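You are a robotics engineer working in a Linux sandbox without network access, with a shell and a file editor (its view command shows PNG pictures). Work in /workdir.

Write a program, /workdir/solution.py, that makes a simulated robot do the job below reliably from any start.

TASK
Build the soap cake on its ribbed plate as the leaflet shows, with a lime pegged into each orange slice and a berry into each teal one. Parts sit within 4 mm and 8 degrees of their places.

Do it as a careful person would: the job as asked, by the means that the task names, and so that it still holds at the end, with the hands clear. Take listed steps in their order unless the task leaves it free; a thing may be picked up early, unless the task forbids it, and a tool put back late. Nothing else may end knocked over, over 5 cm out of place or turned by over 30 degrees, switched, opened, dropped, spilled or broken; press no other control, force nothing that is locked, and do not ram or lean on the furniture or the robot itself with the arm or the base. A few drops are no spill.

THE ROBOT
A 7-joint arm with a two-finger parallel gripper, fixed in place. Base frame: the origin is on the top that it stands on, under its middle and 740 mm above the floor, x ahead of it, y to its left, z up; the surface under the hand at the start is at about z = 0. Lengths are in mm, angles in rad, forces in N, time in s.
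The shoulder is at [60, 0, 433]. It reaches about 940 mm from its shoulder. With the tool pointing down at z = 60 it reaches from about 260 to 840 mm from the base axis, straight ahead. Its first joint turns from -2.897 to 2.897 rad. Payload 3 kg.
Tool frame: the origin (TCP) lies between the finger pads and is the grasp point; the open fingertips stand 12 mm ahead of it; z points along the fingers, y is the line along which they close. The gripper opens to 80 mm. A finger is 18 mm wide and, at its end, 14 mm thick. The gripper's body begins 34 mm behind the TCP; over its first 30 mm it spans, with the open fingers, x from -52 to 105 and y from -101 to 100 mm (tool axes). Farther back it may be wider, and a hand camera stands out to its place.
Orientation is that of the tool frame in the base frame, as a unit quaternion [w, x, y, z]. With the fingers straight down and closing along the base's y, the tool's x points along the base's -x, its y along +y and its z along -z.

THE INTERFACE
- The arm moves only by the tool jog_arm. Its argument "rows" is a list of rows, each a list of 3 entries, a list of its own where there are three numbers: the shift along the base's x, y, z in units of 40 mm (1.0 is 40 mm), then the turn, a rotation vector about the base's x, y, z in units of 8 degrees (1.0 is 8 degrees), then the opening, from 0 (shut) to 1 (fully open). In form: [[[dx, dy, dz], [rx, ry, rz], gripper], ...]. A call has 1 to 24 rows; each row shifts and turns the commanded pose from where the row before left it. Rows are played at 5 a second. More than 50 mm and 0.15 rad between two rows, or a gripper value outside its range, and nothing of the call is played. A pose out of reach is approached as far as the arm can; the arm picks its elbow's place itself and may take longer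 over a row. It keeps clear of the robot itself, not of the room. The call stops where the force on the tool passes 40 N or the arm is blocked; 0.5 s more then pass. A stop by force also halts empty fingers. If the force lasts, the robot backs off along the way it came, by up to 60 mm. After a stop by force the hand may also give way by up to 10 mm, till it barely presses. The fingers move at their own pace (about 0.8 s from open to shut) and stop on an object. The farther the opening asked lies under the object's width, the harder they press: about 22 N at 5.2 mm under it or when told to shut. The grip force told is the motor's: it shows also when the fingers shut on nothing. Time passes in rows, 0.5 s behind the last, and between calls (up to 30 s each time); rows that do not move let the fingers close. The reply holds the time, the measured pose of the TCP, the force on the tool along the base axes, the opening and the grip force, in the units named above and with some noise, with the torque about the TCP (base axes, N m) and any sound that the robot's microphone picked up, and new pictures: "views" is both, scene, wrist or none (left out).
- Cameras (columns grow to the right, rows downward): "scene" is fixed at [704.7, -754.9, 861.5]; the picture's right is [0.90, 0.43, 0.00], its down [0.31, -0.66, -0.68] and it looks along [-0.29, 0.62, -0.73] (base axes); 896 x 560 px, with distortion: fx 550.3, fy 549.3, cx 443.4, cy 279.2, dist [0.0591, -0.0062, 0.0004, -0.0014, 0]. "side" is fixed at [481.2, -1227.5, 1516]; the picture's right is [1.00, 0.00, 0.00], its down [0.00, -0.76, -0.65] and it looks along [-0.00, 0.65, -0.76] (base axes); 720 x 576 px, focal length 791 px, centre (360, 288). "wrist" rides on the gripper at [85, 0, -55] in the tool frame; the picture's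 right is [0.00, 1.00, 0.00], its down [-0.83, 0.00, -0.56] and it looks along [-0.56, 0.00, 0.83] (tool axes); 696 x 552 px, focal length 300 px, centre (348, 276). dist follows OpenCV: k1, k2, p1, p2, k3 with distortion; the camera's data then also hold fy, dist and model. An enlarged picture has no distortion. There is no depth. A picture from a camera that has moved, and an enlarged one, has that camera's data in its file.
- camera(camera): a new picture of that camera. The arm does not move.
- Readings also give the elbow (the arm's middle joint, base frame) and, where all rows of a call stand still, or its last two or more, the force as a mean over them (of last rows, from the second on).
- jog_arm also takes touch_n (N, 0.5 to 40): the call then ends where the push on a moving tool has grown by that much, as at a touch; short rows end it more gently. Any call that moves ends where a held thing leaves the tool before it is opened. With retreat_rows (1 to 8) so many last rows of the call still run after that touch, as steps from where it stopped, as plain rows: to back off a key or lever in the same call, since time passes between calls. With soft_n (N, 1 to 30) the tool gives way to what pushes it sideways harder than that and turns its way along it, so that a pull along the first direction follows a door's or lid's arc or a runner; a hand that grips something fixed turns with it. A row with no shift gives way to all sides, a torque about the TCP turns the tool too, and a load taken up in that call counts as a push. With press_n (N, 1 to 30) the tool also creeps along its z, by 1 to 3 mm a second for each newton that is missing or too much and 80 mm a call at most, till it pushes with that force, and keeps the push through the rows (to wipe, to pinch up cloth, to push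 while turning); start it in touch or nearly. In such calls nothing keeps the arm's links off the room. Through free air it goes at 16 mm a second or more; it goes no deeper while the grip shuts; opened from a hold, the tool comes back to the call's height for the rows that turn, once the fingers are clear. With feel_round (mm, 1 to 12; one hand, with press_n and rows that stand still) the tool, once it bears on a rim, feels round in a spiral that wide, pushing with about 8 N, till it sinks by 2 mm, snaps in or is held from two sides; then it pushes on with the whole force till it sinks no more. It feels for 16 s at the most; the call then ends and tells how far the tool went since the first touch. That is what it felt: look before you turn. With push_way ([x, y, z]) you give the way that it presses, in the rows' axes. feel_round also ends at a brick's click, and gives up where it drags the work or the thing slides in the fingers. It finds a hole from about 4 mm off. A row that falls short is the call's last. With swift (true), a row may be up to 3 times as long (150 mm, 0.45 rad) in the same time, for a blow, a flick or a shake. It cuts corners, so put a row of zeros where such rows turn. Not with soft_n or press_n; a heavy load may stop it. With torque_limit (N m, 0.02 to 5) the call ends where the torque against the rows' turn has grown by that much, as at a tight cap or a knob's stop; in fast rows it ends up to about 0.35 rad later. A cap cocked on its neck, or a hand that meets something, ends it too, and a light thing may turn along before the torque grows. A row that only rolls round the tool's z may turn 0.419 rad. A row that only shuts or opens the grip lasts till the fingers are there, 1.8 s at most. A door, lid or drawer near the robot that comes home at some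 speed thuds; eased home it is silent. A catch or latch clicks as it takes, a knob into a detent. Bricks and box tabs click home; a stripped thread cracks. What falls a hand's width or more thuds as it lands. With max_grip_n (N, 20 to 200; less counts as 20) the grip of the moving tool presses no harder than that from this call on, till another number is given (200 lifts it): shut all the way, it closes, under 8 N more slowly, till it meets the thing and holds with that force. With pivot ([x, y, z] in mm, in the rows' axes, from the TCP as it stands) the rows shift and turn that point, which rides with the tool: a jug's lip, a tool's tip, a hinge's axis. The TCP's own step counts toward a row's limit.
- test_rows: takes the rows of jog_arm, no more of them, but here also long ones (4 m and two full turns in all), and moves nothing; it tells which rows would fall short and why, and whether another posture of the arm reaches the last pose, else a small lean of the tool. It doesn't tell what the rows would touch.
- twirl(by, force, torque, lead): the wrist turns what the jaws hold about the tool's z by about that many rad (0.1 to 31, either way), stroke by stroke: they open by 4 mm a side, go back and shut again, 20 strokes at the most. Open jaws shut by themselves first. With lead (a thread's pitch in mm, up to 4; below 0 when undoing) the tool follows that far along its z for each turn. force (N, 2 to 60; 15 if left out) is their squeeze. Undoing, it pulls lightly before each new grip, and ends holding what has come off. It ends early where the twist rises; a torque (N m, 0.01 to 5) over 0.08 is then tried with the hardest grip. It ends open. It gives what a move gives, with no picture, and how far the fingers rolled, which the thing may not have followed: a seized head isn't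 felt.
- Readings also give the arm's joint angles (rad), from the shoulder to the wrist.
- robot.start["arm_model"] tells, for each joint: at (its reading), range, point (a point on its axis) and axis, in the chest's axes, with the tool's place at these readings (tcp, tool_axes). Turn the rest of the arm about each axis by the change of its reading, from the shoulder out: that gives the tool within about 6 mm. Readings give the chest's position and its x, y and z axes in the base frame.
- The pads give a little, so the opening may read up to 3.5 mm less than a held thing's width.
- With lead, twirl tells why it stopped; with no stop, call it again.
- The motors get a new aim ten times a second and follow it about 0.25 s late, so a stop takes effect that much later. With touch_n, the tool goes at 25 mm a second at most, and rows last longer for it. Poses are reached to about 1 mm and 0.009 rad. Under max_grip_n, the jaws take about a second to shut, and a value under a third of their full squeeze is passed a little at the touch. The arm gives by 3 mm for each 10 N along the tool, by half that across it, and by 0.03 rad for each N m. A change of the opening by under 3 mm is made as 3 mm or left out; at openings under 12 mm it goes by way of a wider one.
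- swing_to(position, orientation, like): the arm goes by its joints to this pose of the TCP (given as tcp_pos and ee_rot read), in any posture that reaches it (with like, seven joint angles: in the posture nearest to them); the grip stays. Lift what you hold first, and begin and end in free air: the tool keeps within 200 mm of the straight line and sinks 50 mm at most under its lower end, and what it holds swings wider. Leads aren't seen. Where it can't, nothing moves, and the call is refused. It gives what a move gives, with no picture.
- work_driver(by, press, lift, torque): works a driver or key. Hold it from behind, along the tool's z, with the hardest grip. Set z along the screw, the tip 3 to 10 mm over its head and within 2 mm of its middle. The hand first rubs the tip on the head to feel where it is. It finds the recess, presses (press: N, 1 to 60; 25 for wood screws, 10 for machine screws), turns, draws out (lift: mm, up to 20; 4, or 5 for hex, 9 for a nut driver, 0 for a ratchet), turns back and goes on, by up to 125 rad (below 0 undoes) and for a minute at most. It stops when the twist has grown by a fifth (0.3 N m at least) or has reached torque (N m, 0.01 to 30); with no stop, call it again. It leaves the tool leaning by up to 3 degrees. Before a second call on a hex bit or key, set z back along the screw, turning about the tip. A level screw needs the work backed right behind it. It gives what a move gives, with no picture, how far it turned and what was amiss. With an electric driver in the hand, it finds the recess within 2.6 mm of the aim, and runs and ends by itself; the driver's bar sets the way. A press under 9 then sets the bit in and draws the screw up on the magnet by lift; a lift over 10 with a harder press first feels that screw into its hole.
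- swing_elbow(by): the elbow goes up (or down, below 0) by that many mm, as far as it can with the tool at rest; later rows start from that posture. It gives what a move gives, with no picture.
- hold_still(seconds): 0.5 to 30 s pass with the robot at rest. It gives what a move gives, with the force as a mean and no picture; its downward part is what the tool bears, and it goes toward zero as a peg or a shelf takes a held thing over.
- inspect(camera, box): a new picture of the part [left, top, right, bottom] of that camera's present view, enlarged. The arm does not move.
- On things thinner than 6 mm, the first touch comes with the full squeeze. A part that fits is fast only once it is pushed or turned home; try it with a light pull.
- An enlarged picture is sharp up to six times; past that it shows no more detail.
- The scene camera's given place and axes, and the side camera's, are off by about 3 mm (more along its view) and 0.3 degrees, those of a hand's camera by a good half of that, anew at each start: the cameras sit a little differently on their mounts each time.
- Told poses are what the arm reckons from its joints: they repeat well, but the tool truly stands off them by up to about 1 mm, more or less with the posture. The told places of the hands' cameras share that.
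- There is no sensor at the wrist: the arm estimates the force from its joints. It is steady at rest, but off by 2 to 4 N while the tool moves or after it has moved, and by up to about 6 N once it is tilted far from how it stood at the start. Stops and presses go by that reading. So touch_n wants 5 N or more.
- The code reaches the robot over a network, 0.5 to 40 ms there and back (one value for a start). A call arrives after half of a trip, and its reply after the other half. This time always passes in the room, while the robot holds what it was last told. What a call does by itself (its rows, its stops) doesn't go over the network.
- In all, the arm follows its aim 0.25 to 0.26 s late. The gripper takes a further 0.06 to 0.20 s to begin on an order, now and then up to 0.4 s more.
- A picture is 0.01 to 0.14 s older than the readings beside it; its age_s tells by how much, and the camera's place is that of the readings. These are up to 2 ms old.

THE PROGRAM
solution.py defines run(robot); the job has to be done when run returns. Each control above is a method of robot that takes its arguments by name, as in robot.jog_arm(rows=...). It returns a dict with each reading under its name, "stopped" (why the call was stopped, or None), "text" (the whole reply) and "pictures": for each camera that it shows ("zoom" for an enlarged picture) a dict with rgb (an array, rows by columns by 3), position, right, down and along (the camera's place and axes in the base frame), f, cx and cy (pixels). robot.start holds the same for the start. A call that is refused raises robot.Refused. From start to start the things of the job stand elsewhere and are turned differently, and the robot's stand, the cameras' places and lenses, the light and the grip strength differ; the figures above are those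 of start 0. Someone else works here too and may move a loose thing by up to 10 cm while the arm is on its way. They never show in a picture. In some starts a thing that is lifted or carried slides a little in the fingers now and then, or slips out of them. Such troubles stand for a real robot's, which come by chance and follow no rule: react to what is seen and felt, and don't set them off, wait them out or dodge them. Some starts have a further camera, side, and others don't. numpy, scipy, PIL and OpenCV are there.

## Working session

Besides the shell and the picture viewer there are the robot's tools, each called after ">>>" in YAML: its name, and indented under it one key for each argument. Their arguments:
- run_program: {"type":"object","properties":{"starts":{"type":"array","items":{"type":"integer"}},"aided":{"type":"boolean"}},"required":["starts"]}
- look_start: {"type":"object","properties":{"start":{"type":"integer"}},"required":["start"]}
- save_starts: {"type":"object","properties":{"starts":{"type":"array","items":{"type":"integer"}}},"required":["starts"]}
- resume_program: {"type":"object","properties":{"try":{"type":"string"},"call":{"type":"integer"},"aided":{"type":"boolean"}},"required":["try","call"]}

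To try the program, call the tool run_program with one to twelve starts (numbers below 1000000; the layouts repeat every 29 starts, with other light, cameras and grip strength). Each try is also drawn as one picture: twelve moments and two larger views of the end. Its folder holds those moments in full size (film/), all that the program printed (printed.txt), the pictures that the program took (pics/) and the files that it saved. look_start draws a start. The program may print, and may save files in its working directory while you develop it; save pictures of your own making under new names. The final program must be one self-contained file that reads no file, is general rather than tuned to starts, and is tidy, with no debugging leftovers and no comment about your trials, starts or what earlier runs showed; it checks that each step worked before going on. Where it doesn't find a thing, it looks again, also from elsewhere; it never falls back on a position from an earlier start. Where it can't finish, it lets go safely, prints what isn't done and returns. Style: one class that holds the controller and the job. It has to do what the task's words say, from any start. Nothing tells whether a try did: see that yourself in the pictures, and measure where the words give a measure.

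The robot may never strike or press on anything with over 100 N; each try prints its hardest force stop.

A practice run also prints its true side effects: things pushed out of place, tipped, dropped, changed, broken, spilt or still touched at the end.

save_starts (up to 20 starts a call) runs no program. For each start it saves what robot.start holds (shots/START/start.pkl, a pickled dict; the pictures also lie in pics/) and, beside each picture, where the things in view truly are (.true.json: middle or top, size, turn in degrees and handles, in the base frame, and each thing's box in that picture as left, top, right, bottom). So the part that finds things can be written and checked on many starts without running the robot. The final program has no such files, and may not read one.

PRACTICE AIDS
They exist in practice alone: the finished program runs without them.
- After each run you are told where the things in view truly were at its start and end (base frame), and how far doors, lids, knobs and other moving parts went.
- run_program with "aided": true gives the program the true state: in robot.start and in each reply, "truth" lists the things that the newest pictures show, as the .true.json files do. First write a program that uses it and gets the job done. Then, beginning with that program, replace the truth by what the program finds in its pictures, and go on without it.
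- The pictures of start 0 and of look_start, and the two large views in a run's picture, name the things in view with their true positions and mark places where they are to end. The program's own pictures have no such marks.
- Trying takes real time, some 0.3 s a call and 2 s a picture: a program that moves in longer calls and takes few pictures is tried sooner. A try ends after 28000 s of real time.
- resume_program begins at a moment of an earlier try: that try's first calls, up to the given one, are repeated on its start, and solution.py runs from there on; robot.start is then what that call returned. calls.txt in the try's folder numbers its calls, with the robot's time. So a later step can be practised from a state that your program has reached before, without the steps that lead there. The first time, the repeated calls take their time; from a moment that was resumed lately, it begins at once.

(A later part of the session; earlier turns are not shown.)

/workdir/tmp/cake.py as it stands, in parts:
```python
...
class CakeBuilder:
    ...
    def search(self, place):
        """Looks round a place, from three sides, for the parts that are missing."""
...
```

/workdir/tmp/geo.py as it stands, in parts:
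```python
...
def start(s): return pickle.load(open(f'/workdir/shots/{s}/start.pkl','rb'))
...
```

>>> run_program:
  starts: [277,283,284,285,258,236,195,229,199,222,278,287]

```text
start 277: the program ran to its end; ended at 955 s after 749 calls; force stops 0; side effects: none; picture: runs/056_start277/film.png
truly, at the start (base frame, mm): lemongrass soap slice middle [549.0, 394.0, 20.0], turned 15.0 degrees; pegged soap lime middle [395.0, 205.0, 16.0], turned 177.0 degrees; mint soap slice middle [460.0, 329.0, 20.0], turned -30.0 degrees; soap berry middle [279.0, 63.0, 26.0], turned 102.0 degrees; lemongrass soap slice middle [750.0, 153.0, 29.0], turned 127.0 degrees; pegged soap lime middle [194.0, -40.0, 25.0], turned -20.0 degrees; mint soap slice middle [706.0, 467.0, 26.0], turned -30.0 degrees; soap berry middle [527.0, -79.0, 26.0], turned -144.0 degrees; lemongrass soap slice middle [733.0, 287.0, 29.0], turned 124.0 degrees; pegged soap lime middle [327.0, -88.0, 29.0], turned -135.0 degrees; mint soap slice middle [662.0, 94.0, 29.0], turned -150.0 degrees; soap berry middle [303.0, -224.0, 26.0], turned -55.0 degrees; lemongrass soap slice middle [594.0, 204.0, 29.0], turned 55.0 degrees; pegged soap lime middle [595.0, 6.0, 25.0], turned 167.0 degrees; mint soap slice middle [667.0, 246.0, 29.0], turned 135.0 degrees; soap berry middle [435.0, -195.0, 26.0], turned -123.0 degrees
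truly, at the end (base frame, mm): lemongrass soap slice middle [426.0, 46.0, 45.0], turned -136.0 degrees; pegged soap lime middle [424.0, 44.0, 69.0], turned 134.0 degrees; mint soap slice middle [522.0, 87.0, 45.0], turned -1.0 degrees; soap berry middle [465.0, 144.0, 70.0], turned 167.0 degrees; lemongrass soap slice middle [426.0, 126.0, 45.0], turned 135.0 degrees; pegged soap lime middle [425.0, 128.0, 69.0], turned -135.0 degrees; mint soap slice middle [465.0, 141.0, 45.0], turned 90.0 degrees; soap berry middle [525.0, 87.0, 70.0], turned -76.0 degrees; lemongrass soap slice middle [505.0, 47.0, 45.0], turned -45.0 degrees; pegged soap lime middle [507.0, 45.0, 69.0], turned -135.0 degrees; mint soap slice middle [465.0, 30.0, 45.0], turned -90.0 degrees; soap berry middle [465.0, 27.0, 70.0], turned -109.0 degrees; lemongrass soap slice middle [505.0, 125.0, 45.0], turned 46.0 degrees; pegged soap lime middle [507.0, 128.0, 69.0], turned 134.0 degrees; mint soap slice middle [409.0, 87.0, 45.0], turned -180.0 degrees; soap berry middle [407.0, 87.0, 70.0], turned -83.0 degrees
351MB 960s 1 setbacks; The cake is complete.

start 283: the program ran to its end; ended at 1193 s after 935 calls; force stops 0; side effects: none; picture: runs/056_start283/film.png
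truly, at the start (base frame, mm): lemongrass soap slice middle [551.0, 233.0, 29.0], turned -42.0 degrees; pegged soap lime middle [356.0, 26.0, 16.0], turned -39.0 degrees; mint soap slice middle [732.0, 439.0, 25.0], turned -79.0 degrees; soap berry middle [199.0, -127.0, 26.0], turned 128.0 degrees; lemongrass soap slice middle [880.0, 240.0, 29.0], turned 152.0 degrees; pegged soap lime middle [214.0, 6.0, 14.0], turned -44.0 degrees; mint soap slice middle [605.0, 413.0, 27.0], turned -168.0 degrees; soap berry middle [486.0, -152.0, 26.0], turned 69.0 degrees; lemongrass soap slice middle [802.0, 154.0, 29.0], turned -44.0 degrees; pegged soap lime middle [327.0, -88.0, 29.0], turned -135.0 degrees; mint soap slice middle [697.0, 125.0, 29.0], turned 172.0 degrees; soap berry middle [378.0, -208.0, 26.0], turned -78.0 degrees; lemongrass soap slice middle [648.0, 219.0, 29.0], turned 49.0 degrees; pegged soap lime middle [430.0, -59.0, 25.0], turned 24.0 degrees; mint soap slice middle [718.0, 271.0, 29.0], turned 149.0 degrees; soap berry middle [505.0, -93.0, 26.0], turned -98.0 degrees
truly, at the end (base frame, mm): lemongrass soap slice middle [426.0, 45.0, 45.0], turned -135.0 degrees; pegged soap lime middle [425.0, 44.0, 69.0], turned -44.0 degrees; mint soap slice middle [522.0, 86.0, 45.0], turned 1.0 degrees; soap berry middle [408.0, 85.0, 70.0], turned -177.0 degrees; lemongrass soap slice middle [505.0, 45.0, 45.0], turned -46.0 degrees; pegged soap lime middle [508.0, 128.0, 69.0], turned -45.0 degrees; mint soap slice middle [466.0, 142.0, 45.0], turned 91.0 degrees; soap berry middle [467.0, 144.0, 70.0], turned 128.0 degrees; lemongrass soap slice middle [425.0, 126.0, 45.0], turned 135.0 degrees; pegged soap lime middle [424.0, 127.0, 69.0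], turned -135.0 degrees; mint soap slice middle [467.0, 29.0, 45.0], turned -90.0 degrees; soap berry middle [467.0, 28.0, 70.0], turned -17.0 degrees; lemongrass soap slice middle [505.0, 126.0, 45.0], turned 45.0 degrees; pegged soap lime middle [508.0, 43.0, 69.0], turned 45.0 degrees; mint soap slice middle [411.0, 85.0, 45.0], turned -180.0 degrees; soap berry middle [524.0, 85.0, 70.0], turned -88.0 degrees
348MB 1207s 2 setbacks; The cake is complete.

start 284: the program ran to its end; ended at 1507 s after 1139 calls; force stops 0; side effects: none; picture: runs/056_start284/film.png
truly, at the start (base frame, mm): lemongrass soap slice middle [450.0, 277.0, 23.0], turned -140.0 degrees; pegged soap lime middle [235.0, 8.0, 25.0], turned -123.0 degrees; mint soap slice middle [375.0, 205.0, 23.0], turned -116.0 degrees; soap berry middle [228.0, 101.0, 9.0], turned 43.0 degrees; lemongrass soap slice middle [767.0, 216.0, 29.0], turned 135.0 degrees; pegged soap lime middle [236.0, -76.0, 25.0], turned -127.0 degrees; mint soap slice middle [592.0, 400.0, 26.0], turned 27.0 degrees; soap berry middle [641.0, -19.0, 26.0], turned -124.0 degrees; lemongrass soap slice middle [812.0, 397.0, 29.0], turned 12.0 degrees; pegged soap lime middle [532.0, -59.0, 25.0], turned -129.0 degrees; mint soap slice middle [703.0, 152.0, 29.0], turned 135.0 degrees; soap berry middle [322.0, -92.0, 30.0], turned -135.0 degrees; lemongrass soap slice middle [676.0, 254.0, 29.0], turned -97.0 degrees; pegged soap lime middle [440.0, 28.0, 16.0], turned 134.0 degrees; mint soap slice middle [823.0, 165.0, 29.0], turned 123.0 degrees; soap berry middle [488.0, -163.0, 26.0], turned 110.0 degrees
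truly, at the end (base frame, mm): lemongrass soap slice middle [541.0, 82.0, 45.0], turned -45.0 degrees; pegged soap lime middle [460.0, 163.0, 69.0], turned -137.0 degrees; mint soap slice middle [556.0, 122.0, 45.0], turned 0.0 degrees; soap berry middle [442.0, 123.0, 70.0], turned 29.0 degrees; lemongrass soap slice middle [461.0, 161.0, 45.0], turned 135.0 degrees; pegged soap lime middle [542.0, 80.0, 69.0], turned -135.0 degrees; mint soap slice middle [501.0, 65.0, 45.0], turned -91.0 degrees; soap berry middle [558.0, 122.0, 70.0], turned -64.0 degrees; lemongrass soap slice middle [539.0, 161.0, 45.0], turned 45.0 degrees; pegged soap lime middle [461.0, 80.0, 69.0], turned -45.0 degrees; mint soap slice middle [501.0, 178.0, 45.0], turned 91.0 degrees; soap berry middle [502.0, 62.0, 70.0], turned 137.0 degrees; lemongrass soap slice middle [462.0, 82.0, 45.0], turned -135.0 degrees; pegged soap lime middle [542.0, 163.0, 69.0], turned 135.0 degrees; mint soap slice middle [444.0, 122.0, 45.0], turned 180.0 degrees; soap berry middle [502.0, 180.0, 70.0], turned -158.0 degrees
380MB 1441s 4 setbacks; The cake is complete.

start 285: the program ran to its end; ended at 2355 s after 1296 calls; force stops 0; side effects: none; picture: runs/056_start285/film.png
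truly, at the start (base frame, mm): lemongrass soap slice middle [205.0, 355.0, 29.0], turned -180.0 degrees; pegged soap lime middle [166.0, -6.0, 25.0], turned 15.0 degrees; mint soap slice middle [174.0, 437.0, 29.0], turned 2.0 degrees; soap berry middle [177.0, -97.0, 26.0], turned 36.0 degrees; lemongrass soap slice middle [467.0, 531.0, 29.0], turned 2.0 degrees; pegged soap lime middle [257.0, -144.0, 25.0], turned -158.0 degrees; mint soap slice middle [172.0, 592.0, 29.0], turned -35.0 degrees; soap berry middle [442.0, 287.0, 26.0], turned 174.0 degrees; lemongrass soap slice middle [311.0, 488.0, 29.0], turned -6.0 degrees; pegged soap lime middle [391.0, 65.0, 25.0], turned 73.0 degrees; mint soap slice middle [432.0, 403.0, 29.0], turned -72.0 degrees; soap berry middle [456.0, -46.0, 26.0], turned -88.0 degrees; lemongrass soap slice middle [285.0, 347.0, 29.0], turned 57.0 degrees; pegged soap lime middle [423.0, 222.0, 25.0], turned -179.0 degrees; mint soap slice middle [316.0, 632.0, 24.0], turned -7.0 degrees; soap berry middle [443.0, -2.0, 26.0], turned 151.0 degrees
truly, at the end (base frame, mm): lemongrass soap slice middle [211.0, 189.0, 45.0], turned -180.0 degrees; pegged soap lime middle [167.0, -20.0, 25.0], turned 33.0 degrees; mint soap slice middle [227.0, 229.0, 45.0], turned 134.0 degrees; soap berry middle [177.0, -97.0, 26.0], turned 36.0 degrees; lemongrass soap slice middle [324.0, 189.0, 45.0], turned 0.0 degrees; pegged soap lime middle [268.0, 130.0, 69.0], turned -1.0 degrees; mint soap slice middle [307.0, 229.0, 45.0], turned 44.0 degrees; soap berry middle [442.0, 287.0, 26.0], turned 174.0 degrees; lemongrass soap slice middle [268.0, 247.0, 45.0], turned 90.0 degrees; pegged soap lime middle [268.0, 250.0, 69.0], turned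 -180.0 degrees; mint soap slice middle [307.0, 150.0, 45.0], turned -45.0 degrees; soap berry middle [456.0, -46.0, 26.0], turned -88.0 degrees; lemongrass soap slice middle [268.0, 133.0, 45.0], turned -91.0 degrees; pegged soap lime middle [327.0, 189.0, 69.0], turned 90.0 degrees; mint soap slice middle [227.0, 151.0, 45.0], turned -135.0 degrees; soap berry middle [443.0, -2.0, 26.0], turned 151.0 degrees
346MB 2333s 32 setbacks; Not done: lime, berry, berry, berry, berry, cream

start 258: the program ran to its end; ended at 776 s after 609 calls; force stops 0; side effects: none; picture: runs/056_start258/film.png
truly, at the start (base frame, mm): lemongrass soap slice middle [515.0, 272.0, 29.0], turned 142.0 degrees; pegged soap lime middle [262.0, 80.0, 16.0], turned 43.0 degrees; mint soap slice middle [438.0, 387.0, 20.0], turned 36.0 degrees; soap berry middle [210.0, 54.0, 17.0], turned -161.0 degrees; lemongrass soap slice middle [784.0, 146.0, 29.0], turned -13.0 degrees; pegged soap lime middle [173.0, -12.0, 16.0], turned 114.0 degrees; mint soap slice middle [695.0, 471.0, 26.0], turned 53.0 degrees; soap berry middle [402.0, -27.0, 26.0], turned 142.0 degrees; lemongrass soap slice middle [749.0, 333.0, 29.0], turned -84.0 degrees; pegged soap lime middle [540.0, -78.0, 25.0], turned -164.0 degrees; mint soap slice middle [620.0, 25.0, 29.0], turned 135.0 degrees; soap berry middle [310.0, -227.0, 26.0], turned -85.0 degrees; lemongrass soap slice middle [603.0, 182.0, 29.0], turned 135.0 degrees; pegged soap lime middle [457.0, -195.0, 25.0], turned -70.0 degrees; mint soap slice middle [667.0, 246.0, 29.0], turned 135.0 degrees; soap berry middle [421.0, -167.0, 26.0], turned -154.0 degrees
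truly, at the end (base frame, mm): lemongrass soap slice middle [426.0, 47.0, 45.0], turned -134.0 degrees; pegged soap lime middle [262.0, 80.0, 16.0], turned 43.0 degrees; mint soap slice middle [465.0, 31.0, 45.0], turned -91.0 degrees; soap berry middle [210.0, 54.0, 17.0], turned -161.0 degrees; lemongrass soap slice middle [505.0, 47.0, 45.0], turned -45.0 degrees; pegged soap lime middle [173.0, -12.0, 16.0], turned 114.0 degrees; mint soap slice middle [521.0, 87.0, 45.0], turned 0.0 degrees; soap berry middle [402.0, -27.0, 26.0], turned 142.0 degrees; lemongrass soap slice middle [426.0, 126.0, 45.0], turned 135.0 degrees; pegged soap lime middle [540.0, -78.0, 25.0], turned -164.0 degrees; mint soap slice middle [410.0, 87.0, 45.0], turned -179.0 degrees; soap berry middle [310.0, -227.0, 26.0], turned -85.0 degrees; lemongrass soap slice middle [505.0, 126.0, 45.0], turned 46.0 degrees; pegged soap lime middle [457.0, -195.0, 25.0], turned -70.0 degrees; mint soap slice middle [466.0, 143.0, 45.0], turned 91.0 degrees; soap berry middle [421.0, -167.0, 26.0], turned -154.0 degrees
349MB 699s 14 setbacks; CUT

start 236: the program ran to its end; ended at 1049 s after 823 calls; force stops 0; side effects: none; picture: runs/056_start236/film.png
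truly, at the start (base frame, mm): lemongrass soap slice middle [517.0, 341.0, 24.0], turned -115.0 degrees; pegged soap lime middle [235.0, 18.0, 25.0], turned -143.0 degrees; mint soap slice middle [692.0, 300.0, 29.0], turned -31.0 degrees; soap berry middle [346.0, 135.0, 26.0], turned -123.0 degrees; lemongrass soap slice middle [767.0, 216.0, 29.0], turned 135.0 degrees; pegged soap lime middle [223.0, -70.0, 16.0], turned -137.0 degrees; mint soap slice middle [466.0, 424.0, 20.0], turned 41.0 degrees; soap berry middle [676.0, 32.0, 26.0], turned 97.0 degrees; lemongrass soap slice middle [766.0, 345.0, 29.0], turned 135.0 degrees; pegged soap lime middle [525.0, -51.0, 25.0], turned 55.0 degrees; mint soap slice middle [598.0, -1.0, 29.0], turned 127.0 degrees; soap berry middle [281.0, -190.0, 26.0], turned 60.0 degrees; lemongrass soap slice middle [688.0, 167.0, 29.0], turned 137.0 degrees; pegged soap lime middle [466.0, -121.0, 25.0], turned 176.0 degrees; mint soap slice middle [837.0, 294.0, 29.0], turned 109.0 degrees; soap berry middle [578.0, -81.0, 26.0], turned 178.0 degrees
truly, at the end (base frame, mm): lemongrass soap slice middle [541.0, 82.0, 45.0], turned -45.0 degrees; pegged soap lime middle [459.0, 163.0, 69.0], turned -135.0 degrees; mint soap slice middle [501.0, 65.0, 45.0], turned -91.0 degrees; soap berry middle [441.0, 123.0, 70.0], turned -123.0 degrees; lemongrass soap slice middle [461.0, 162.0, 45.0], turned 135.0 degrees; pegged soap lime middle [543.0, 162.0, 69.0], turned 135.0 degrees; mint soap slice middle [501.0, 177.0, 45.0], turned 90.0 degrees; soap berry middle [560.0, 120.0, 70.0], turned 118.0 degrees; lemongrass soap slice middle [460.0, 82.0, 45.0], turned -135.0 degrees; pegged soap lime middle [459.0, 80.0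, 69.0], turned 135.0 degrees; mint soap slice middle [444.0, 122.0, 45.0], turned -180.0 degrees; soap berry middle [501.0, 63.0, 70.0], turned 4.0 degrees; lemongrass soap slice middle [541.0, 161.0, 45.0], turned 45.0 degrees; pegged soap lime middle [543.0, 80.0, 69.0], turned -136.0 degrees; mint soap slice middle [557.0, 121.0, 45.0], turned 0.0 degrees; soap berry middle [500.0, 179.0, 70.0], turned -91.0 degrees
355MB 1035s 2 setbacks; The cake is complete.

start 195: the program ran to its end; ended at 1330 s after 1023 calls; force stops 0; side effects: none; picture: runs/056_start195/film.png
truly, at the start (base frame, mm): lemongrass soap slice middle [346.0, 239.0, 20.0], turned 48.0 degrees; pegged soap lime middle [167.0, -37.0, 16.0], turned 78.0 degrees; mint soap slice middle [456.0, 446.0, 20.0], turned -50.0 degrees; soap berry middle [293.0, 148.0, 17.0], turned -37.0 degrees; lemongrass soap slice middle [754.0, 177.0, 29.0], turned 146.0 degrees; pegged soap lime middle [246.0, 62.0, 8.0], turned 155.0 degrees; mint soap slice middle [601.0, 284.0, 29.0], turned 151.0 degrees; soap berry middle [501.0, -67.0, 26.0], turned -9.0 degrees; lemongrass soap slice middle [840.0, 333.0, 25.0], turned 171.0 degrees; pegged soap lime middle [506.0, -144.0, 25.0], turned 97.0 degrees; mint soap slice middle [605.0, -18.0, 29.0], turned 32.0 degrees; soap berry middle [385.0, -211.0, 26.0], turned 114.0 degrees; lemongrass soap slice middle [645.0, 157.0, 29.0], turned 49.0 degrees; pegged soap lime middle [473.0, -131.0, 16.0], turned -68.0 degrees; mint soap slice middle [667.0, 246.0, 29.0], turned 135.0 degrees; soap berry middle [404.0, -3.0, 26.0], turned -96.0 degrees
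truly, at the end (base frame, mm): lemongrass soap slice middle [506.0, 46.0, 45.0], turned -44.0 degrees; pegged soap lime middle [425.0, 127.0, 69.0], turned -135.0 degrees; mint soap slice middle [466.0, 30.0, 45.0], turned -90.0 degrees; soap berry middle [465.0, 28.0, 70.0], turned -117.0 degrees; lemongrass soap slice middle [427.0, 126.0, 45.0], turned 135.0 degrees; pegged soap lime middle [426.0, 46.0, 69.0], turned 134.0 degrees; mint soap slice middle [410.0, 86.0, 45.0], turned -180.0 degrees; soap berry middle [408.0, 86.0, 70.0], turned 33.0 degrees; lemongrass soap slice middle [505.0, 126.0, 45.0], turned 45.0 degrees; pegged soap lime middle [508.0, 44.0, 69.0], turned -135.0 degrees; mint soap slice middle [522.0, 87.0, 45.0], turned 1.0 degrees; soap berry middle [466.0, 145.0, 70.0], turned -159.0 degrees; lemongrass soap slice middle [427.0, 48.0, 45.0], turned -134.0 degrees; pegged soap lime middle [507.0, 128.0, 69.0], turned 134.0 degrees; mint soap slice middle [466.0, 143.0, 45.0], turned 90.0 degrees; soap berry middle [524.0, 88.0, 70.0], turned 56.0 degrees
357MB 1289s 2 setbacks; The cake is complete.

start 229: the program ran to its end; ended at 1072 s after 822 calls; force stops 0; side effects: none; picture: runs/056_start229/film.png
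truly, at the start (base frame, mm): lemongrass soap slice middle [515.0, 272.0, 29.0], turned 142.0 degrees; pegged soap lime middle [262.0, 80.0, 16.0], turned 44.0 degrees; mint soap slice middle [438.0, 387.0, 20.0], turned 36.0 degrees; soap berry middle [210.0, 54.0, 17.0], turned -161.0 degrees; lemongrass soap slice middle [784.0, 146.0, 29.0], turned -13.0 degrees; pegged soap lime middle [173.0, -12.0, 16.0], turned 114.0 degrees; mint soap slice middle [694.0, 472.0, 26.0], turned 53.0 degrees; soap berry middle [402.0, -27.0, 26.0], turned 142.0 degrees; lemongrass soap slice middle [749.0, 333.0, 29.0], turned -84.0 degrees; pegged soap lime middle [540.0, -78.0, 25.0], turned -164.0 degrees; mint soap slice middle [620.0, 25.0, 29.0], turned 135.0 degrees; soap berry middle [310.0, -227.0, 26.0], turned -84.0 degrees; lemongrass soap slice middle [603.0, 182.0, 29.0], turned 135.0 degrees; pegged soap lime middle [457.0, -194.0, 25.0], turned -70.0 degrees; mint soap slice middle [666.0, 246.0, 29.0], turned 135.0 degrees; soap berry middle [421.0, -167.0, 26.0], turned -154.0 degrees
truly, at the end (base frame, mm): lemongrass soap slice middle [427.0, 48.0, 45.0], turned -135.0 degrees; pegged soap lime middle [508.0, 46.0, 69.0], turned 46.0 degrees; mint soap slice middle [465.0, 30.0, 45.0], turned -90.0 degrees; soap berry middle [466.0, 146.0, 70.0], turned 85.0 degrees; lemongrass soap slice middle [505.0, 48.0, 45.0], turned -45.0 degrees; pegged soap lime middle [424.0, 127.0, 69.0], turned -135.0 degrees; mint soap slice middle [410.0, 87.0, 45.0], turned 180.0 degrees; soap berry middle [408.0, 87.0, 70.0], turned 117.0 degrees; lemongrass soap slice middle [426.0, 126.0, 45.0], turned 135.0 degrees; pegged soap lime middle [507.0, 128.0, 69.0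], turned -45.0 degrees; mint soap slice middle [522.0, 87.0, 45.0], turned 0.0 degrees; soap berry middle [465.0, 27.0, 70.0], turned -19.0 degrees; lemongrass soap slice middle [505.0, 126.0, 45.0], turned 45.0 degrees; pegged soap lime middle [426.0, 46.0, 69.0], turned 135.0 degrees; mint soap slice middle [466.0, 143.0, 45.0], turned 90.0 degrees; soap berry middle [525.0, 87.0, 70.0], turned -105.0 degrees
356MB 1081s 2 setbacks; The cake is complete.

start 199: the program ran to its end; ended at 965 s after 705 calls; force stops 0; side effects: none; picture: runs/056_start199/film.png
truly, at the start (base frame, mm): lemongrass soap slice middle [310.0, -485.0, 24.0], turned -42.0 degrees; pegged soap lime middle [-6.0, -187.0, 16.0], turned 150.0 degrees; mint soap slice middle [244.0, -644.0, 29.0], turned 57.0 degrees; soap berry middle [-42.0, -280.0, 26.0], turned -16.0 degrees; lemongrass soap slice middle [224.0, -815.0, 25.0], turned 138.0 degrees; pegged soap lime middle [93.0, -255.0, 16.0], turned 33.0 degrees; mint soap slice middle [447.0, -476.0, 20.0], turned -110.0 degrees; soap berry middle [-45.0, -587.0, 26.0], turned -8.0 degrees; lemongrass soap slice middle [100.0, -778.0, 29.0], turned 20.0 degrees; pegged soap lime middle [-125.0, -506.0, 25.0], turned -168.0 degrees; mint soap slice middle [47.0, -597.0, 29.0], turned 45.0 degrees; soap berry middle [-300.0, -188.0, 26.0], turned -104.0 degrees; lemongrass soap slice middle [111.0, -544.0, 29.0], turned -37.0 degrees; pegged soap lime middle [-247.0, -354.0, 25.0], turned -135.0 degrees; mint soap slice middle [175.0, -596.0, 29.0], turned 45.0 degrees; soap berry middle [-146.0, -382.0, 26.0], turned -10.0 degrees
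truly, at the end (base frame, mm): lemongrass soap slice middle [55.0, -354.0, 45.0], turned 45.0 degrees; pegged soap lime middle [-27.0, -354.0, 69.0], turned -135.0 degrees; mint soap slice middle [15.0, -338.0, 45.0], turned 90.0 degrees; soap berry middle [74.0, -393.0, 70.0], turned -109.0 degrees; lemongrass soap slice middle [55.0, -434.0, 45.0], turned -44.0 degrees; pegged soap lime middle [58.0, -436.0, 69.0], turned -135.0 degrees; mint soap slice middle [-41.0, -394.0, 45.0], turned 180.0 degrees; soap berry middle [16.0, -453.0, 70.0], turned 16.0 degrees; lemongrass soap slice middle [-25.0, -355.0, 45.0], turned 135.0 degrees; pegged soap lime middle [-26.0, -436.0, 69.0], turned -45.0 degrees; mint soap slice middle [71.0, -394.0, 45.0], turned 0.0 degrees; soap berry middle [-44.0, -394.0, 70.0], turned -112.0 degrees; lemongrass soap slice middle [-24.0, -435.0, 45.0], turned -135.0 degrees; pegged soap lime middle [56.0, -353.0, 69.0], turned -45.0 degrees; mint soap slice middle [16.0, -450.0, 45.0], turned -89.0 degrees; soap berry middle [15.0, -336.0, 70.0], turned 24.0 degrees
330MB 1059s 0 setbacks; The cake is complete.

start 222: the program ran to its end; ended at 969 s after 751 calls; force stops 0; side effects: none; picture: runs/056_start222/film.png
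truly, at the start (base frame, mm): lemongrass soap slice middle [538.0, 247.0, 29.0], turned 135.0 degrees; pegged soap lime middle [371.0, 172.0, 16.0], turned -62.0 degrees; mint soap slice middle [528.0, 378.0, 20.0], turned 130.0 degrees; soap berry middle [270.0, 78.0, 17.0], turned 100.0 degrees; lemongrass soap slice middle [876.0, 188.0, 29.0], turned 169.0 degrees; pegged soap lime middle [209.0, -186.0, 25.0], turned -19.0 degrees; mint soap slice middle [449.0, 470.0, 20.0], turned -54.0 degrees; soap berry middle [489.0, -130.0, 26.0], turned 147.0 degrees; lemongrass soap slice middle [768.0, 347.0, 29.0], turned -57.0 degrees; pegged soap lime middle [472.0, -77.0, 16.0], turned 140.0 degrees; mint soap slice middle [609.0, 2.0, 29.0], turned -171.0 degrees; soap berry middle [274.0, -236.0, 26.0], turned 139.0 degrees; lemongrass soap slice middle [603.0, 182.0, 29.0], turned 135.0 degrees; pegged soap lime middle [537.0, -67.0, 25.0], turned -171.0 degrees; mint soap slice middle [667.0, 246.0, 29.0], turned 135.0 degrees; soap berry middle [429.0, -175.0, 26.0], turned 137.0 degrees
truly, at the end (base frame, mm): lemongrass soap slice middle [427.0, 48.0, 45.0], turned -135.0 degrees; pegged soap lime middle [507.0, 44.0, 69.0], turned 45.0 degrees; mint soap slice middle [521.0, 86.0, 45.0], turned 1.0 degrees; soap berry middle [465.0, 27.0, 70.0], turned 123.0 degrees; lemongrass soap slice middle [505.0, 46.0, 45.0], turned -45.0 degrees; pegged soap lime middle [425.0, 127.0, 69.0], turned 45.0 degrees; mint soap slice middle [465.0, 30.0, 45.0], turned -90.0 degrees; soap berry middle [407.0, 87.0, 70.0], turned 164.0 degrees; lemongrass soap slice middle [426.0, 126.0, 45.0], turned 135.0 degrees; pegged soap lime middle [507.0, 128.0, 69.0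], turned -45.0 degrees; mint soap slice middle [409.0, 87.0, 45.0], turned 180.0 degrees; soap berry middle [466.0, 145.0, 70.0], turned -150.0 degrees; lemongrass soap slice middle [505.0, 126.0, 45.0], turned 46.0 degrees; pegged soap lime middle [426.0, 46.0, 69.0], turned -44.0 degrees; mint soap slice middle [466.0, 142.0, 45.0], turned 90.0 degrees; soap berry middle [523.0, 87.0, 70.0], turned -153.0 degrees
352MB 962s 0 setbacks; The cake is complete.

start 278: the program ran to its end; ended at 1149 s after 840 calls; force stops 1, the hardest at 40 N; side effects: none; picture: runs/056_start278/film.png
truly, at the start (base frame, mm): lemongrass soap slice middle [168.0, 364.0, 29.0], turned 23.0 degrees; mint soap slice middle [85.0, 537.0, 20.0], turned -138.0 degrees; soap berry middle [235.0, 64.0, 26.0], turned 116.0 degrees; lemongrass soap slice middle [390.0, 445.0, 29.0], turned 180.0 degrees; pegged soap lime middle [284.0, -149.0, 25.0], turned -83.0 degrees; mint soap slice middle [277.0, 563.0, 29.0], turned -126.0 degrees; soap berry middle [410.0, 284.0, 26.0], turned -85.0 degrees; lemongrass soap slice middle [488.0, 447.0, 29.0], turned -172.0 degrees; pegged soap lime middle [345.0, 77.0, 16.0], turned 1.0 degrees; mint soap slice middle [437.0, 361.0, 29.0], turned -150.0 degrees; soap berry middle [354.0, -162.0, 26.0], turned 89.0 degrees; lemongrass soap slice middle [297.0, 355.0, 29.0], turned 180.0 degrees; pegged soap lime middle [452.0, 112.0, 25.0], turned -99.0 degrees; mint soap slice middle [306.0, 462.0, 29.0], turned 140.0 degrees; soap berry middle [423.0, 204.0, 26.0], turned 119.0 degrees; round rose soap middle [450.0, 555.0, 38.0], turned -82.0 degrees
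truly, at the end (base frame, mm): lemongrass soap slice middle [212.0, 190.0, 45.0], turned -180.0 degrees; pegged soap lime middle [209.0, 189.0, 69.0], turned 90.0 degrees; mint soap slice middle [229.0, 150.0, 45.0], turned -135.0 degrees; soap berry middle [227.0, 148.0, 70.0], turned -128.0 degrees; lemongrass soap slice middle [323.0, 189.0, 45.0], turned 0.0 degrees; pegged soap lime middle [269.0, 132.0, 69.0], turned 0.0 degrees; mint soap slice middle [229.0, 230.0, 45.0], turned 135.0 degrees; soap berry middle [309.0, 231.0, 70.0], turned -75.0 degrees; lemongrass soap slice middle [269.0, 245.0, 45.0], turned 90.0 degrees; pegged soap lime middle [327.0, 189.0, 69.0], turned 90.0 degrees; mint soap slice middle [307.0, 228.0, 45.0], turned 45.0 degrees; soap berry middle [309.0, 150.0, 70.0], turned -154.0 degrees; lemongrass soap slice middle [269.0, 134.0, 45.0], turned -90.0 degrees; pegged soap lime middle [269.0, 248.0, 69.0], turned 0.0 degrees; mint soap slice middle [307.0, 151.0, 45.0], turned -45.0 degrees; soap berry middle [227.0, 232.0, 70.0], turned -177.0 degrees
381MB 1165s 2 setbacks; The cake is complete.

start 287: the program ran to its end; ended at 1000 s after 763 calls; force stops 0; side effects: none; picture: runs/056_start287/film.png
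truly, at the start (base frame, mm): lemongrass soap slice middle [515.0, 272.0, 29.0], turned 142.0 degrees; pegged soap lime middle [262.0, 80.0, 16.0], turned 43.0 degrees; mint soap slice middle [438.0, 387.0, 20.0], turned 36.0 degrees; soap berry middle [210.0, 54.0, 17.0], turned -161.0 degrees; lemongrass soap slice middle [784.0, 146.0, 29.0], turned -13.0 degrees; pegged soap lime middle [173.0, -12.0, 16.0], turned 114.0 degrees; mint soap slice middle [695.0, 471.0, 26.0], turned 53.0 degrees; soap berry middle [402.0, -27.0, 26.0], turned 142.0 degrees; lemongrass soap slice middle [749.0, 333.0, 29.0], turned -84.0 degrees; pegged soap lime middle [540.0, -78.0, 25.0], turned -164.0 degrees; mint soap slice middle [620.0, 25.0, 29.0], turned 135.0 degrees; soap berry middle [310.0, -227.0, 26.0], turned -85.0 degrees; lemongrass soap slice middle [603.0, 182.0, 29.0], turned 135.0 degrees; pegged soap lime middle [457.0, -195.0, 25.0], turned -70.0 degrees; mint soap slice middle [667.0, 246.0, 29.0], turned 135.0 degrees; soap berry middle [421.0, -167.0, 26.0], turned -154.0 degrees
truly, at the end (base frame, mm): lemongrass soap slice middle [427.0, 48.0, 45.0], turned -135.0 degrees; pegged soap lime middle [507.0, 46.0, 69.0], turned 45.0 degrees; mint soap slice middle [410.0, 87.0, 45.0], turned -179.0 degrees; soap berry middle [466.0, 145.0, 70.0], turned 86.0 degrees; lemongrass soap slice middle [504.0, 47.0, 45.0], turned -46.0 degrees; pegged soap lime middle [424.0, 128.0, 69.0], turned -135.0 degrees; mint soap slice middle [521.0, 86.0, 45.0], turned 0.0 degrees; soap berry middle [406.0, 86.0, 70.0], turned 130.0 degrees; lemongrass soap slice middle [426.0, 126.0, 45.0], turned 135.0 degrees; pegged soap lime middle [508.0, 128.0, 69.0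], turned -45.0 degrees; mint soap slice middle [465.0, 31.0, 45.0], turned -89.0 degrees; soap berry middle [465.0, 28.0, 70.0], turned -167.0 degrees; lemongrass soap slice middle [505.0, 125.0, 45.0], turned 45.0 degrees; pegged soap lime middle [426.0, 46.0, 69.0], turned 135.0 degrees; mint soap slice middle [466.0, 142.0, 45.0], turned 91.0 degrees; soap berry middle [523.0, 86.0, 70.0], turned -115.0 degrees
349MB 1043s 3 setbacks; The cake is complete.
```

```bash
cd /workdir && for s in 277 283 284 236 195 229 278 287; do echo == $s; grep "###\|stopped" runs/056_start$s/log.txt | grep -v complete | cut -c1-130; done; echo == 258; grep "PICK core\|###\|stopped\|rec core\|closed\|SEARCH" runs/056_start258/log.txt | awk '$1>330' | cut -c1-190
```

```text
== 277
   171 ### Setback: the fingers missed the orange part.
== 283
   685 ### Setback: the lime part has shifted.
  1146 ### Setback: the cream part has shifted.
== 284
   682   stopped swing_to the held thing left the tool; the commanded pose is now the measured one [-0.1, 0.9, -2.6]
   724 ### Setback: the lime part slipped out of the fingers.
   833   stopped swing_to the held thing left the tool; the commanded pose is now the measured one [1.1, 1.3, -0.2]
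   867 ### Setback: the lime part slipped out of the fingers.
  1249 ### Setback: the teal part has shifted.
  1271 ### Setback: the core part slid in the fingers.
== 236
   293 ### Setback: the teal part slid in the fingers.
   622 ### Setback: the lime part slid in the fingers.
== 195
   401   stopped jog_arm stopped in row 7: the held thing left the tool; the commanded pose is now the measured one [-1.2, -1.6, -
   428 ### Setback: the teal part slipped out of the fingers.
   768 ### Setback: the fingers missed the lime part.
== 229
   947 ### Setback: the arm cannot go straight down here.
   962 ### Setback: the arm cannot go straight down here.
== 278
   230 ### Setback: the fingers missed the lime part.
  1037 ### Setback: the arm cannot go straight down here.
  1129   stopped jog_arm stopped in row 1: the force on the tool passed its limit at 40 N (the readings are from after the stop); 
== 287
   214 ### Setback: the orange part does not show where it was.
   872 ### Setback: the arm cannot go straight down here.
   891 ### Setback: the arm cannot go straight down here.
== 258
   368   closed 53.0 24.8
   369   stopped jog_arm stopped in row 7: the held thing left the tool; the commanded pose is now the measured one [-0.6, 0.6, -1.2]
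   376 SEARCH [665. 246. 116.] {'teal': 1}
   397 ### Setback: the teal part slipped out of the fingers.
   410   closed 53.0 24.3
   445   closed 52.8 24.7
   482   closed 53.0 24.6
   513   closed 52.8 24.7
   554 PICK core [865.1 305.9  34.2] t14 h46 cost 6.1 w54/80 [864. 308.  63.] lean 39 cam 39 sl 4  -> [465.  87.  25.] t0 l53 1s #79 call 443
   572   closed 0.0 0.1
   576 SEARCH [859. 301.   6.] {'core': 1}
   593 ### Setback: the fingers missed the core part.
   593 SEARCH [ 308. -152.    0.] {'core': 1}
   614 ### Setback: not found yet: core.
   614 SEARCH [366. 188.   0.] {'core': 1}
   626 ### Setback: not found yet: core.
   626 SEARCH [647. -96.   0.] {'core': 1}
   643 ### Setback: not found yet: core.
   643 SEARCH [506.  46.   0.] {'core': 1}
   660 ### Setback: not found yet: core.
   660 SEARCH [705. 243.   0.] {'core': 1}
   672 ### Setback: not found yet: core.
   672 SEARCH [ 308. -152.    0.] {'core': 1}
   691 ### Setback: not found yet: core.
   691 SEARCH [366. 188.   0.] {'core': 1}
   709 ### Setback: not found yet: core.
   709 SEARCH [647. -96.   0.] {'core': 1}
   720 ### Setback: not found yet: core.
   720 SEARCH [506.  46.   0.] {'core': 1}
   746   rec core [923.3 328.1  29.2] t0 h-1 sup 1.02 n3 #81
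   756   rec core [923.1 328.   29.4] t0 h3 sup 1.02 n3 #83
   756 ### Setback: no grasp for any core part.
   766   rec core [923.2 328.   29. ] t0 h3 sup 1.02 n3 #85
   766 ### Setback: no grasp for any core part.
   776   rec core [923.  327.9  29.2] t0 h3 sup 1.02 n3 #87
   776 ### Setback: no grasp for any core part.
   776 ### The cake is complete.
```

```bash
cd /workdir && cat > tmp/moved.py <<'E'
import glob,re,numpy as np
for f in sorted(glob.glob('/workdir/runs/0[3-9]*_start*/log.txt')):
    L=open(f).read().split('\n'); last=None; n=0
    for i,l in enumerate(L):
        m=re.search(r'PICK (\w+) \[ *(\S+) +(\S+) +(\S+) *\] t(\d+) h(\S+) cost (\S+) w(\S+).*lean (\d+)',l)
        if m: last=(m,i); n+=1
        if ('fingers missed' in l or 'where it was' in l) and last and last[0][1]!='lime':
            m,j=last; seg=L[j:i+25]
            r=[re.search(r'rec \w+ \[ *(\S+) +(\S+) +(\S+) *\] t(\d+) h(\S+)',k) for k in seg if f'rec {m[1]}' in k]
            cl=[k.split()[2] for k in L[j:i] if 'closed' in k]
            p=np.array([float(m[2]),float(m[3])]); q=np.array([float(r[0][1]),float(r[0][2])]) if r else p*np.nan
            d=q-p; rel=(np.degrees(np.arctan2(d[1],d[0])-np.arctan2(p[1],p[0]-60))+180)%360-180
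            print(f.split('/')[3],f'#{n}',m[1],f'r{np.hypot(p[0]-60,p[1]):.0f} t{m[5]} lean{m[9]}',cl,f'moved {np.linalg.norm(d):.0f} dir {rel:.0f} to r{np.hypot(q[0]-60,q[1]):.0f}',r and f't{r[0][4]} dh {float(r[0][5])-float(m[6]):.0f}')
E
python tmp/moved.py; grep "###" runs/056_start258/log.txt | head -3; python tmp/lg.py 056 258 -a 554 577 | cut -c1-150
```

```text
031_start177 #17 berry r212 t91 lean31 ['0.0'] moved 73 dir 2 to r286 t90 dh -259
031_start184 #17 berry r139 t0 lean37 [] moved 0 dir -4 to r139 t0 dh -9
031_start184 #18 berry r139 t0 lean22 ['0.0'] moved 100 dir -90 to r172 t90 dh 142
031_start187 #2 orange r816 t0 lean30 ['0.0'] moved 91 dir 163 to r730 t0 dh -5
031_start190 #17 berry r422 t0 lean0 ['0.0'] moved 100 dir 84 to r443 t91 dh 25
031_start191 #4 orange r427 t0 lean11 [] moved 76 dir -77 to r451 t0 dh -359
031_start192 #23 core r451 t0 lean0 [] moved 0 dir 119 to r451 t0 dh -3
031_start192 #27 orange r405 t7 lean4 [] moved 78 dir 80 to r425 t0 dh 270
031_start192 #28 orange r425 t0 lean4 [] moved 79 dir -111 to r404 t0 dh -271
031_start192 #29 orange r425 t0 lean0 [] moved 0 dir -113 to r425 t0 dh 0
031_start192 #30 orange r425 t0 lean0 [] moved 1 dir -113 to r425 t0 dh 0
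031_start192 #31 orange r425 t0 lean0 [] moved 0 dir 94 to r425 t0 dh 0
031_start192 #32 orange r425 t0 lean0 [] moved 0 dir 157 to r425 t0 dh 0
031_start192 #33 orange r425 t0 lean0 [] moved 0 dir -68 to r425 t0 dh 0
034_start193 #4 orange r573 t0 lean0 [] moved 57 dir -34 to r621 t0 dh -3
034_start195 #28 berry r431 t0 lean0 [] moved 0 dir -57 to r431 t0 dh 107
034_start199 #23 berry r596 t0 lean7 ['0.0'] moved 83 dir 83 to r613 t90 dh 30
034_start201 #3 orange r572 t0 lean0 [] moved 91 dir -107 to r553 t0 dh 1
034_start201 #26 berry r474 t0 lean0 [] moved 2 dir -167 to r472 t0 dh 174
034_start202 #2 orange r762 t0 lean7 ['0.0'] moved 65 dir 51 to r805 t0 dh -3
034_start203 #1 orange r384 t0 lean0 ['0.0'] moved 89 dir -67 to r426 t0 dh -2
034_start204 #4 orange r537 t0 lean0 ['0.0'] moved 78 dir -19 to r611 t0 dh 5
034_start204 #24 berry r471 t0 lean0 [] moved 1 dir -174 to r470 t0 dh 166
041_start2 #1 berry r182 t0 lean15 [] moved 1 dir 176 to r181 t0 dh 0
044_start210 #7 teal r513 t0 lean19 [] moved 84 dir -62 to r558 t0 dh -5
045_start217 #4 orange r572 t0 lean0 [] moved 97 dir 127 to r519 t0 dh 1
045_start219 #1 orange r732 t0 lean0 [] moved 70 dir 111 to r709 t0 dh 1
045_start225 #11 teal r639 t0 lean8 ['0.0'] moved 63 dir 105 to r626 t0 dh -2
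047_start229 #19 berry r160 t0 lean30 ['0.0'] moved 55 dir 55 to r197 t90 dh -11
047_start231 #8 teal r733 t0 lean0 [] moved 54 dir -148 to r687 t0 dh 2
047_start235 #2 orange r818 t14 lean31 ['0.0'] moved 77 dir -3 to r895 t0 dh 8
047_start238 #1 orange r852 t0 lean41 [] moved 85 dir 130 to r799 t0 dh 4
050_start241 #1 orange r739 t0 lean0 [] moved 67 dir -50 to r784 t0 dh -2
050_start244 #5 orange r540 t0 lean0 ['0.0'] moved 85 dir -123 to r498 t0 dh 0
050_start246 #4 orange r572 t0 lean0 [] moved 75 dir -53 to r621 t0 dh -4
051_start258 #1 orange r765 t0 lean11 [] moved 73 dir 147 to r705 t0 dh -6
051_start259 #17 berry r617 t90 lean30 ['0.0'] moved 105 dir 150 to r529 t90 dh 279
051_start262 #4 orange r539 t0 lean0 [] moved 91 dir -12 to r628 t0 dh 2
052_start265 #4 orange r651 t0 lean0 [] moved 98 dir 109 to r625 t0 dh 0
052_start266 #7 teal r707 t0 lean0 [] moved 60 dir 91 to r708 t0 dh 0
052_start271 #10 teal r585 t0 lean0 [] moved 52 dir 97 to r580 t0 dh -2
052_start275 #6 teal r655 t0 lean0 [] moved 57 dir 31 to r705 t0 dh -5
052_start276 #5 orange r572 t0 lean0 [] moved 62 dir -111 to r553 t0 dh 1
056_start258 #11 core r861 t14 lean39 ['0.0'] moved 62 dir 0 to r924 t0 dh -47
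056_start277 #1 orange r732 t0 lean0 ['0.3'] moved 89 dir -63 to r776 t0 dh 1
056_start285 #9 core r626 t0 lean8 [] moved 72 dir -86 to r635 t0 dh 4
056_start287 #3 orange r572 t0 lean0 [] moved 81 dir -89 to r579 t0 dh 0
   397 ### Setback: the teal part slipped out of the fingers.
   593 ### Setback: the fingers missed the core part.
   614 ### Setback: not found yet: core.
 554 hole measure_holes #71 [ 0. -0. -0.6]
 554 hole measure_holes #72 [ 0.7 -0.3 -0.4]
 554 hole measure_holes #73 [ 0.1 -0. -0.5]
 554 hole measure_holes #74 [ 0.6 0.5 -0.6]
 554 hole measure_holes #75 [ 0. 0. -0.5]
 554 hole measure_holes #76 [ 0.4 -0.5 -0.7]
 554 hole measure_holes #77 [ 0. 0. -0.6]
 554 hole measure_holes #78 [ 0.6 0.2 -0.6]
 554 PICK core [865.1 305.9 34.2] t14 h46 cost 6.1 w54/80 [864. 308. 63.] lean 39 cam 39 sl 4 -> [465. 87. 25.] t0 l53 1s #79 call 443
 561 fit reach_for core #80 d [-0.6 -0.2 -0.1] r [-0. 0. -1.5] sup 1.00
 569 descend to -0.0 short -0.4 err [ 0.5 -0. ] 0.3deg F [-0.4 -0.5 0.7]
 572 closed 0.0 0.1
 576 SEARCH [859. 301. 6.] {'core': 1}
```

```bash
cd /workdir && awk '$2>560 && $2<578' runs/056_start258/calls.txt; python tmp/lg.py 047 235 -a 169 195 | cut -c1-150;  awk '$2>180 && $2<195' runs/047_start235/calls.txt; cat > solution.py <<'E'
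import numpy as np,cv2
def run(robot):
    ims=[]
    def shot(tag):
        r=robot.camera(camera='wrist'); ims.append(cv2.resize(r['pictures']['wrist']['rgb'][150:,100:600],(400,322)))
        print(tag,[(t['name'],np.round(t.get('centre',t.get('middle')),1).tolist()) for t in r.get('truth',[]) if np.hypot(*t.get('centre',t.get('middle'))[:2])>850])
    print(robot.start['tcp_pos'],robot.start['width']); shot('before')
    r=robot.jog_arm(rows=[[[0,0,0],[0,0,0],0]],max_grip_n=25); print(r['width'],r['text'][-200:]); shot('shut')
    cv2.imwrite('shots.png',np.concatenate(ims,1)[...,::-1])
E
```

```text
446 560.4 s swing_to
447 561.4 s hold_still
448 561.4 s inspect
449 561.5 s test_rows
450 564.2 s jog_arm
451 566.8 s jog_arm
452 568.1 s jog_arm
453 569.0 s jog_arm
454 571.9 s jog_arm
455 573.3 s jog_arm
456 574.0 s jog_arm
457 576.0 s jog_arm
 169 hole confirm #23 [-0.3 -0.6 -0. ]
 169 PICK orange [789.4 369.8 27.4] t14 h12 cost 3.7 w54/80 [800. 368. 42.] lean 31 cam 31 sl 2 -> [505. 127. 25.] t0 l45 0s #24 call 160
 179 fit reach_for orange #25 d [-0.3 -0.4 0.3] r [ 0.1 -0.1 0. ] sup 0.97
 186 descend to 0.0 short 0.6 err [0.2 0.6] 0.2deg F [-0.5 0.4 -0.1]
 190 closed 0.0 33.5
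 194 SEARCH [786. 366. 8.] {'orange': 1}
169 181.5 s jog_arm
170 184.0 s jog_arm
171 185.5 s jog_arm
172 186.2 s jog_arm
173 189.6 s jog_arm
174 190.9 s jog_arm
175 191.6 s jog_arm
176 193.5 s jog_arm
```

>>> resume_program:
  try: "056_start258"
  call: 453
  aided: true

```text
start 258: the program ran to its end; ended at 572 s after 3 calls; force stops 0; side effects: none; picture: runs/057_start258/film.png
truly, at the start (base frame, mm): lemongrass soap slice middle [515.0, 272.0, 29.0], turned 142.0 degrees; pegged soap lime middle [262.0, 80.0, 16.0], turned 43.0 degrees; mint soap slice middle [438.0, 387.0, 20.0], turned 36.0 degrees; soap berry middle [210.0, 54.0, 17.0], turned -161.0 degrees; lemongrass soap slice middle [784.0, 146.0, 29.0], turned -13.0 degrees; pegged soap lime middle [173.0, -12.0, 16.0], turned 114.0 degrees; mint soap slice middle [695.0, 471.0, 26.0], turned 53.0 degrees; soap berry middle [402.0, -27.0, 26.0], turned 142.0 degrees; lemongrass soap slice middle [749.0, 333.0, 29.0], turned -84.0 degrees; pegged soap lime middle [540.0, -78.0, 25.0], turned -164.0 degrees; mint soap slice middle [620.0, 25.0, 29.0], turned 135.0 degrees; soap berry middle [310.0, -227.0, 26.0], turned -85.0 degrees; lemongrass soap slice middle [603.0, 182.0, 29.0], turned 135.0 degrees; pegged soap lime middle [457.0, -195.0, 25.0], turned -70.0 degrees; mint soap slice middle [667.0, 246.0, 29.0], turned 135.0 degrees; soap berry middle [421.0, -167.0, 26.0], turned -154.0 degrees
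truly, at the end (base frame, mm): lemongrass soap slice middle [426.0, 47.0, 45.0], turned -134.0 degrees; pegged soap lime middle [262.0, 80.0, 16.0], turned 43.0 degrees; mint soap slice middle [465.0, 31.0, 45.0], turned -91.0 degrees; soap berry middle [210.0, 54.0, 17.0], turned -161.0 degrees; lemongrass soap slice middle [505.0, 47.0, 45.0], turned -45.0 degrees; pegged soap lime middle [173.0, -12.0, 16.0], turned 114.0 degrees; mint soap slice middle [521.0, 87.0, 45.0], turned 0.0 degrees; soap berry middle [402.0, -27.0, 26.0], turned 142.0 degrees; lemongrass soap slice middle [426.0, 126.0, 45.0], turned 135.0 degrees; pegged soap lime middle [540.0, -78.0, 25.0], turned -164.0 degrees; mint soap slice middle [410.0, 87.0, 45.0], turned -179.0 degrees; soap berry middle [310.0, -227.0, 26.0], turned -85.0 degrees; lemongrass soap slice middle [505.0, 126.0, 45.0], turned 46.0 degrees; pegged soap lime middle [457.0, -195.0, 25.0], turned -70.0 degrees; mint soap slice middle [466.0, 143.0, 45.0], turned 91.0 degrees; soap berry middle [421.0, -167.0, 26.0], turned -154.0 degrees
[864.5, 307.7, 62.2] 79.8
before []
0.0 , 0.178, -3.21]
elbow: [358.0, 107.8, 353.0]
joints allow a turn about the tool's z of: [5.76, -0.524]
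chest position: [0.1, 0.1, 433.0]
chest axes: [[1.0, 0.0, 0.0], [0.0, 1.0, 0.0], [0.0, 0.0, 1.0]]
shut []
```

>>> resume_program:
  try: "047_start235"
  call: 172
  aided: true

```text
start 235: the program ran to its end; ended at 190 s after 3 calls; force stops 0; side effects: none; picture: runs/058_start235/film.png
truly, at the start (base frame, mm): lemongrass soap slice middle [464.0, 287.0, 24.0], turned 52.0 degrees; pegged soap lime middle [531.0, 220.0, 25.0], turned 87.0 degrees; mint soap slice middle [594.0, 410.0, 25.0], turned -39.0 degrees; soap berry middle [237.0, 117.0, 9.0], turned -137.0 degrees; lemongrass soap slice middle [877.0, 203.0, 29.0], turned 20.0 degrees; pegged soap lime middle [318.0, 139.0, 16.0], turned 81.0 degrees; mint soap slice middle [695.0, 433.0, 29.0], turned 164.0 degrees; soap berry middle [366.0, -48.0, 30.0], turned -135.0 degrees; lemongrass soap slice middle [789.0, 369.0, 27.0], turned 13.0 degrees; pegged soap lime middle [474.0, -168.0, 25.0], turned 173.0 degrees; mint soap slice middle [710.0, 85.0, 29.0], turned 133.0 degrees; soap berry middle [346.0, -267.0, 26.0], turned -51.0 degrees; lemongrass soap slice middle [603.0, 182.0, 29.0], turned 135.0 degrees; pegged soap lime middle [509.0, -98.0, 25.0], turned -7.0 degrees; mint soap slice middle [667.0, 246.0, 29.0], turned 135.0 degrees; soap berry middle [587.0, -7.0, 26.0], turned 108.0 degrees
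truly, at the end (base frame, mm): lemongrass soap slice middle [426.0, 125.0, 45.0], turned 135.0 degrees; pegged soap lime middle [531.0, 220.0, 25.0], turned 87.0 degrees; mint soap slice middle [594.0, 410.0, 25.0], turned -39.0 degrees; soap berry middle [237.0, 117.0, 9.0], turned -137.0 degrees; lemongrass soap slice middle [877.0, 203.0, 29.0], turned 20.0 degrees; pegged soap lime middle [318.0, 139.0, 16.0], turned 81.0 degrees; mint soap slice middle [695.0, 433.0, 29.0], turned 164.0 degrees; soap berry middle [366.0, -48.0, 30.0], turned -135.0 degrees; lemongrass soap slice middle [860.0, 399.0, 20.0], turned 20.0 degrees; pegged soap lime middle [474.0, -168.0, 25.0], turned 173.0 degrees; mint soap slice middle [710.0, 85.0, 29.0], turned 133.0 degrees; soap berry middle [346.0, -267.0, 26.0], turned -51.0 degrees; lemongrass soap slice middle [603.0, 182.0, 29.0], turned 135.0 degrees; pegged soap lime middle [509.0, -98.0, 25.0], turned -7.0 degrees; mint soap slice middle [667.0, 246.0, 29.0], turned 135.0 degrees; soap berry middle [587.0, -7.0, 26.0], turned 108.0 degrees
[799.7, 368.4, 42.4] 79.0
before [('lemongrass soap slice', [877.0, 203.0, 29.0]), ('lemongrass soap slice', [860.0, 399.0, 20.0])]
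0.0 .199, -3.297]
elbow: [360.0, 125.9, 402.1]
joints allow a turn about the tool's z of: [5.934, -0.698]
chest position: [-0.2, 0.1, 433.2]
chest axes: [[1.0, 0.0, 0.0], [0.0, 1.0, 0.0], [0.0, 0.0, 1.0]]
shut [('lemongrass soap slice', [877.0, 203.0, 29.0]), ('lemongrass soap slice', [860.0, 399.0, 20.0])]
```

```bash
cd /workdir && python - <<'E'
import cv2,numpy as np
cv2.imwrite('tmp/m0.png',np.concatenate([cv2.imread(f'runs/{r}/shots.png') for r in ('057_start258','058_start235')],0))
E
```

```text
(no output)
```

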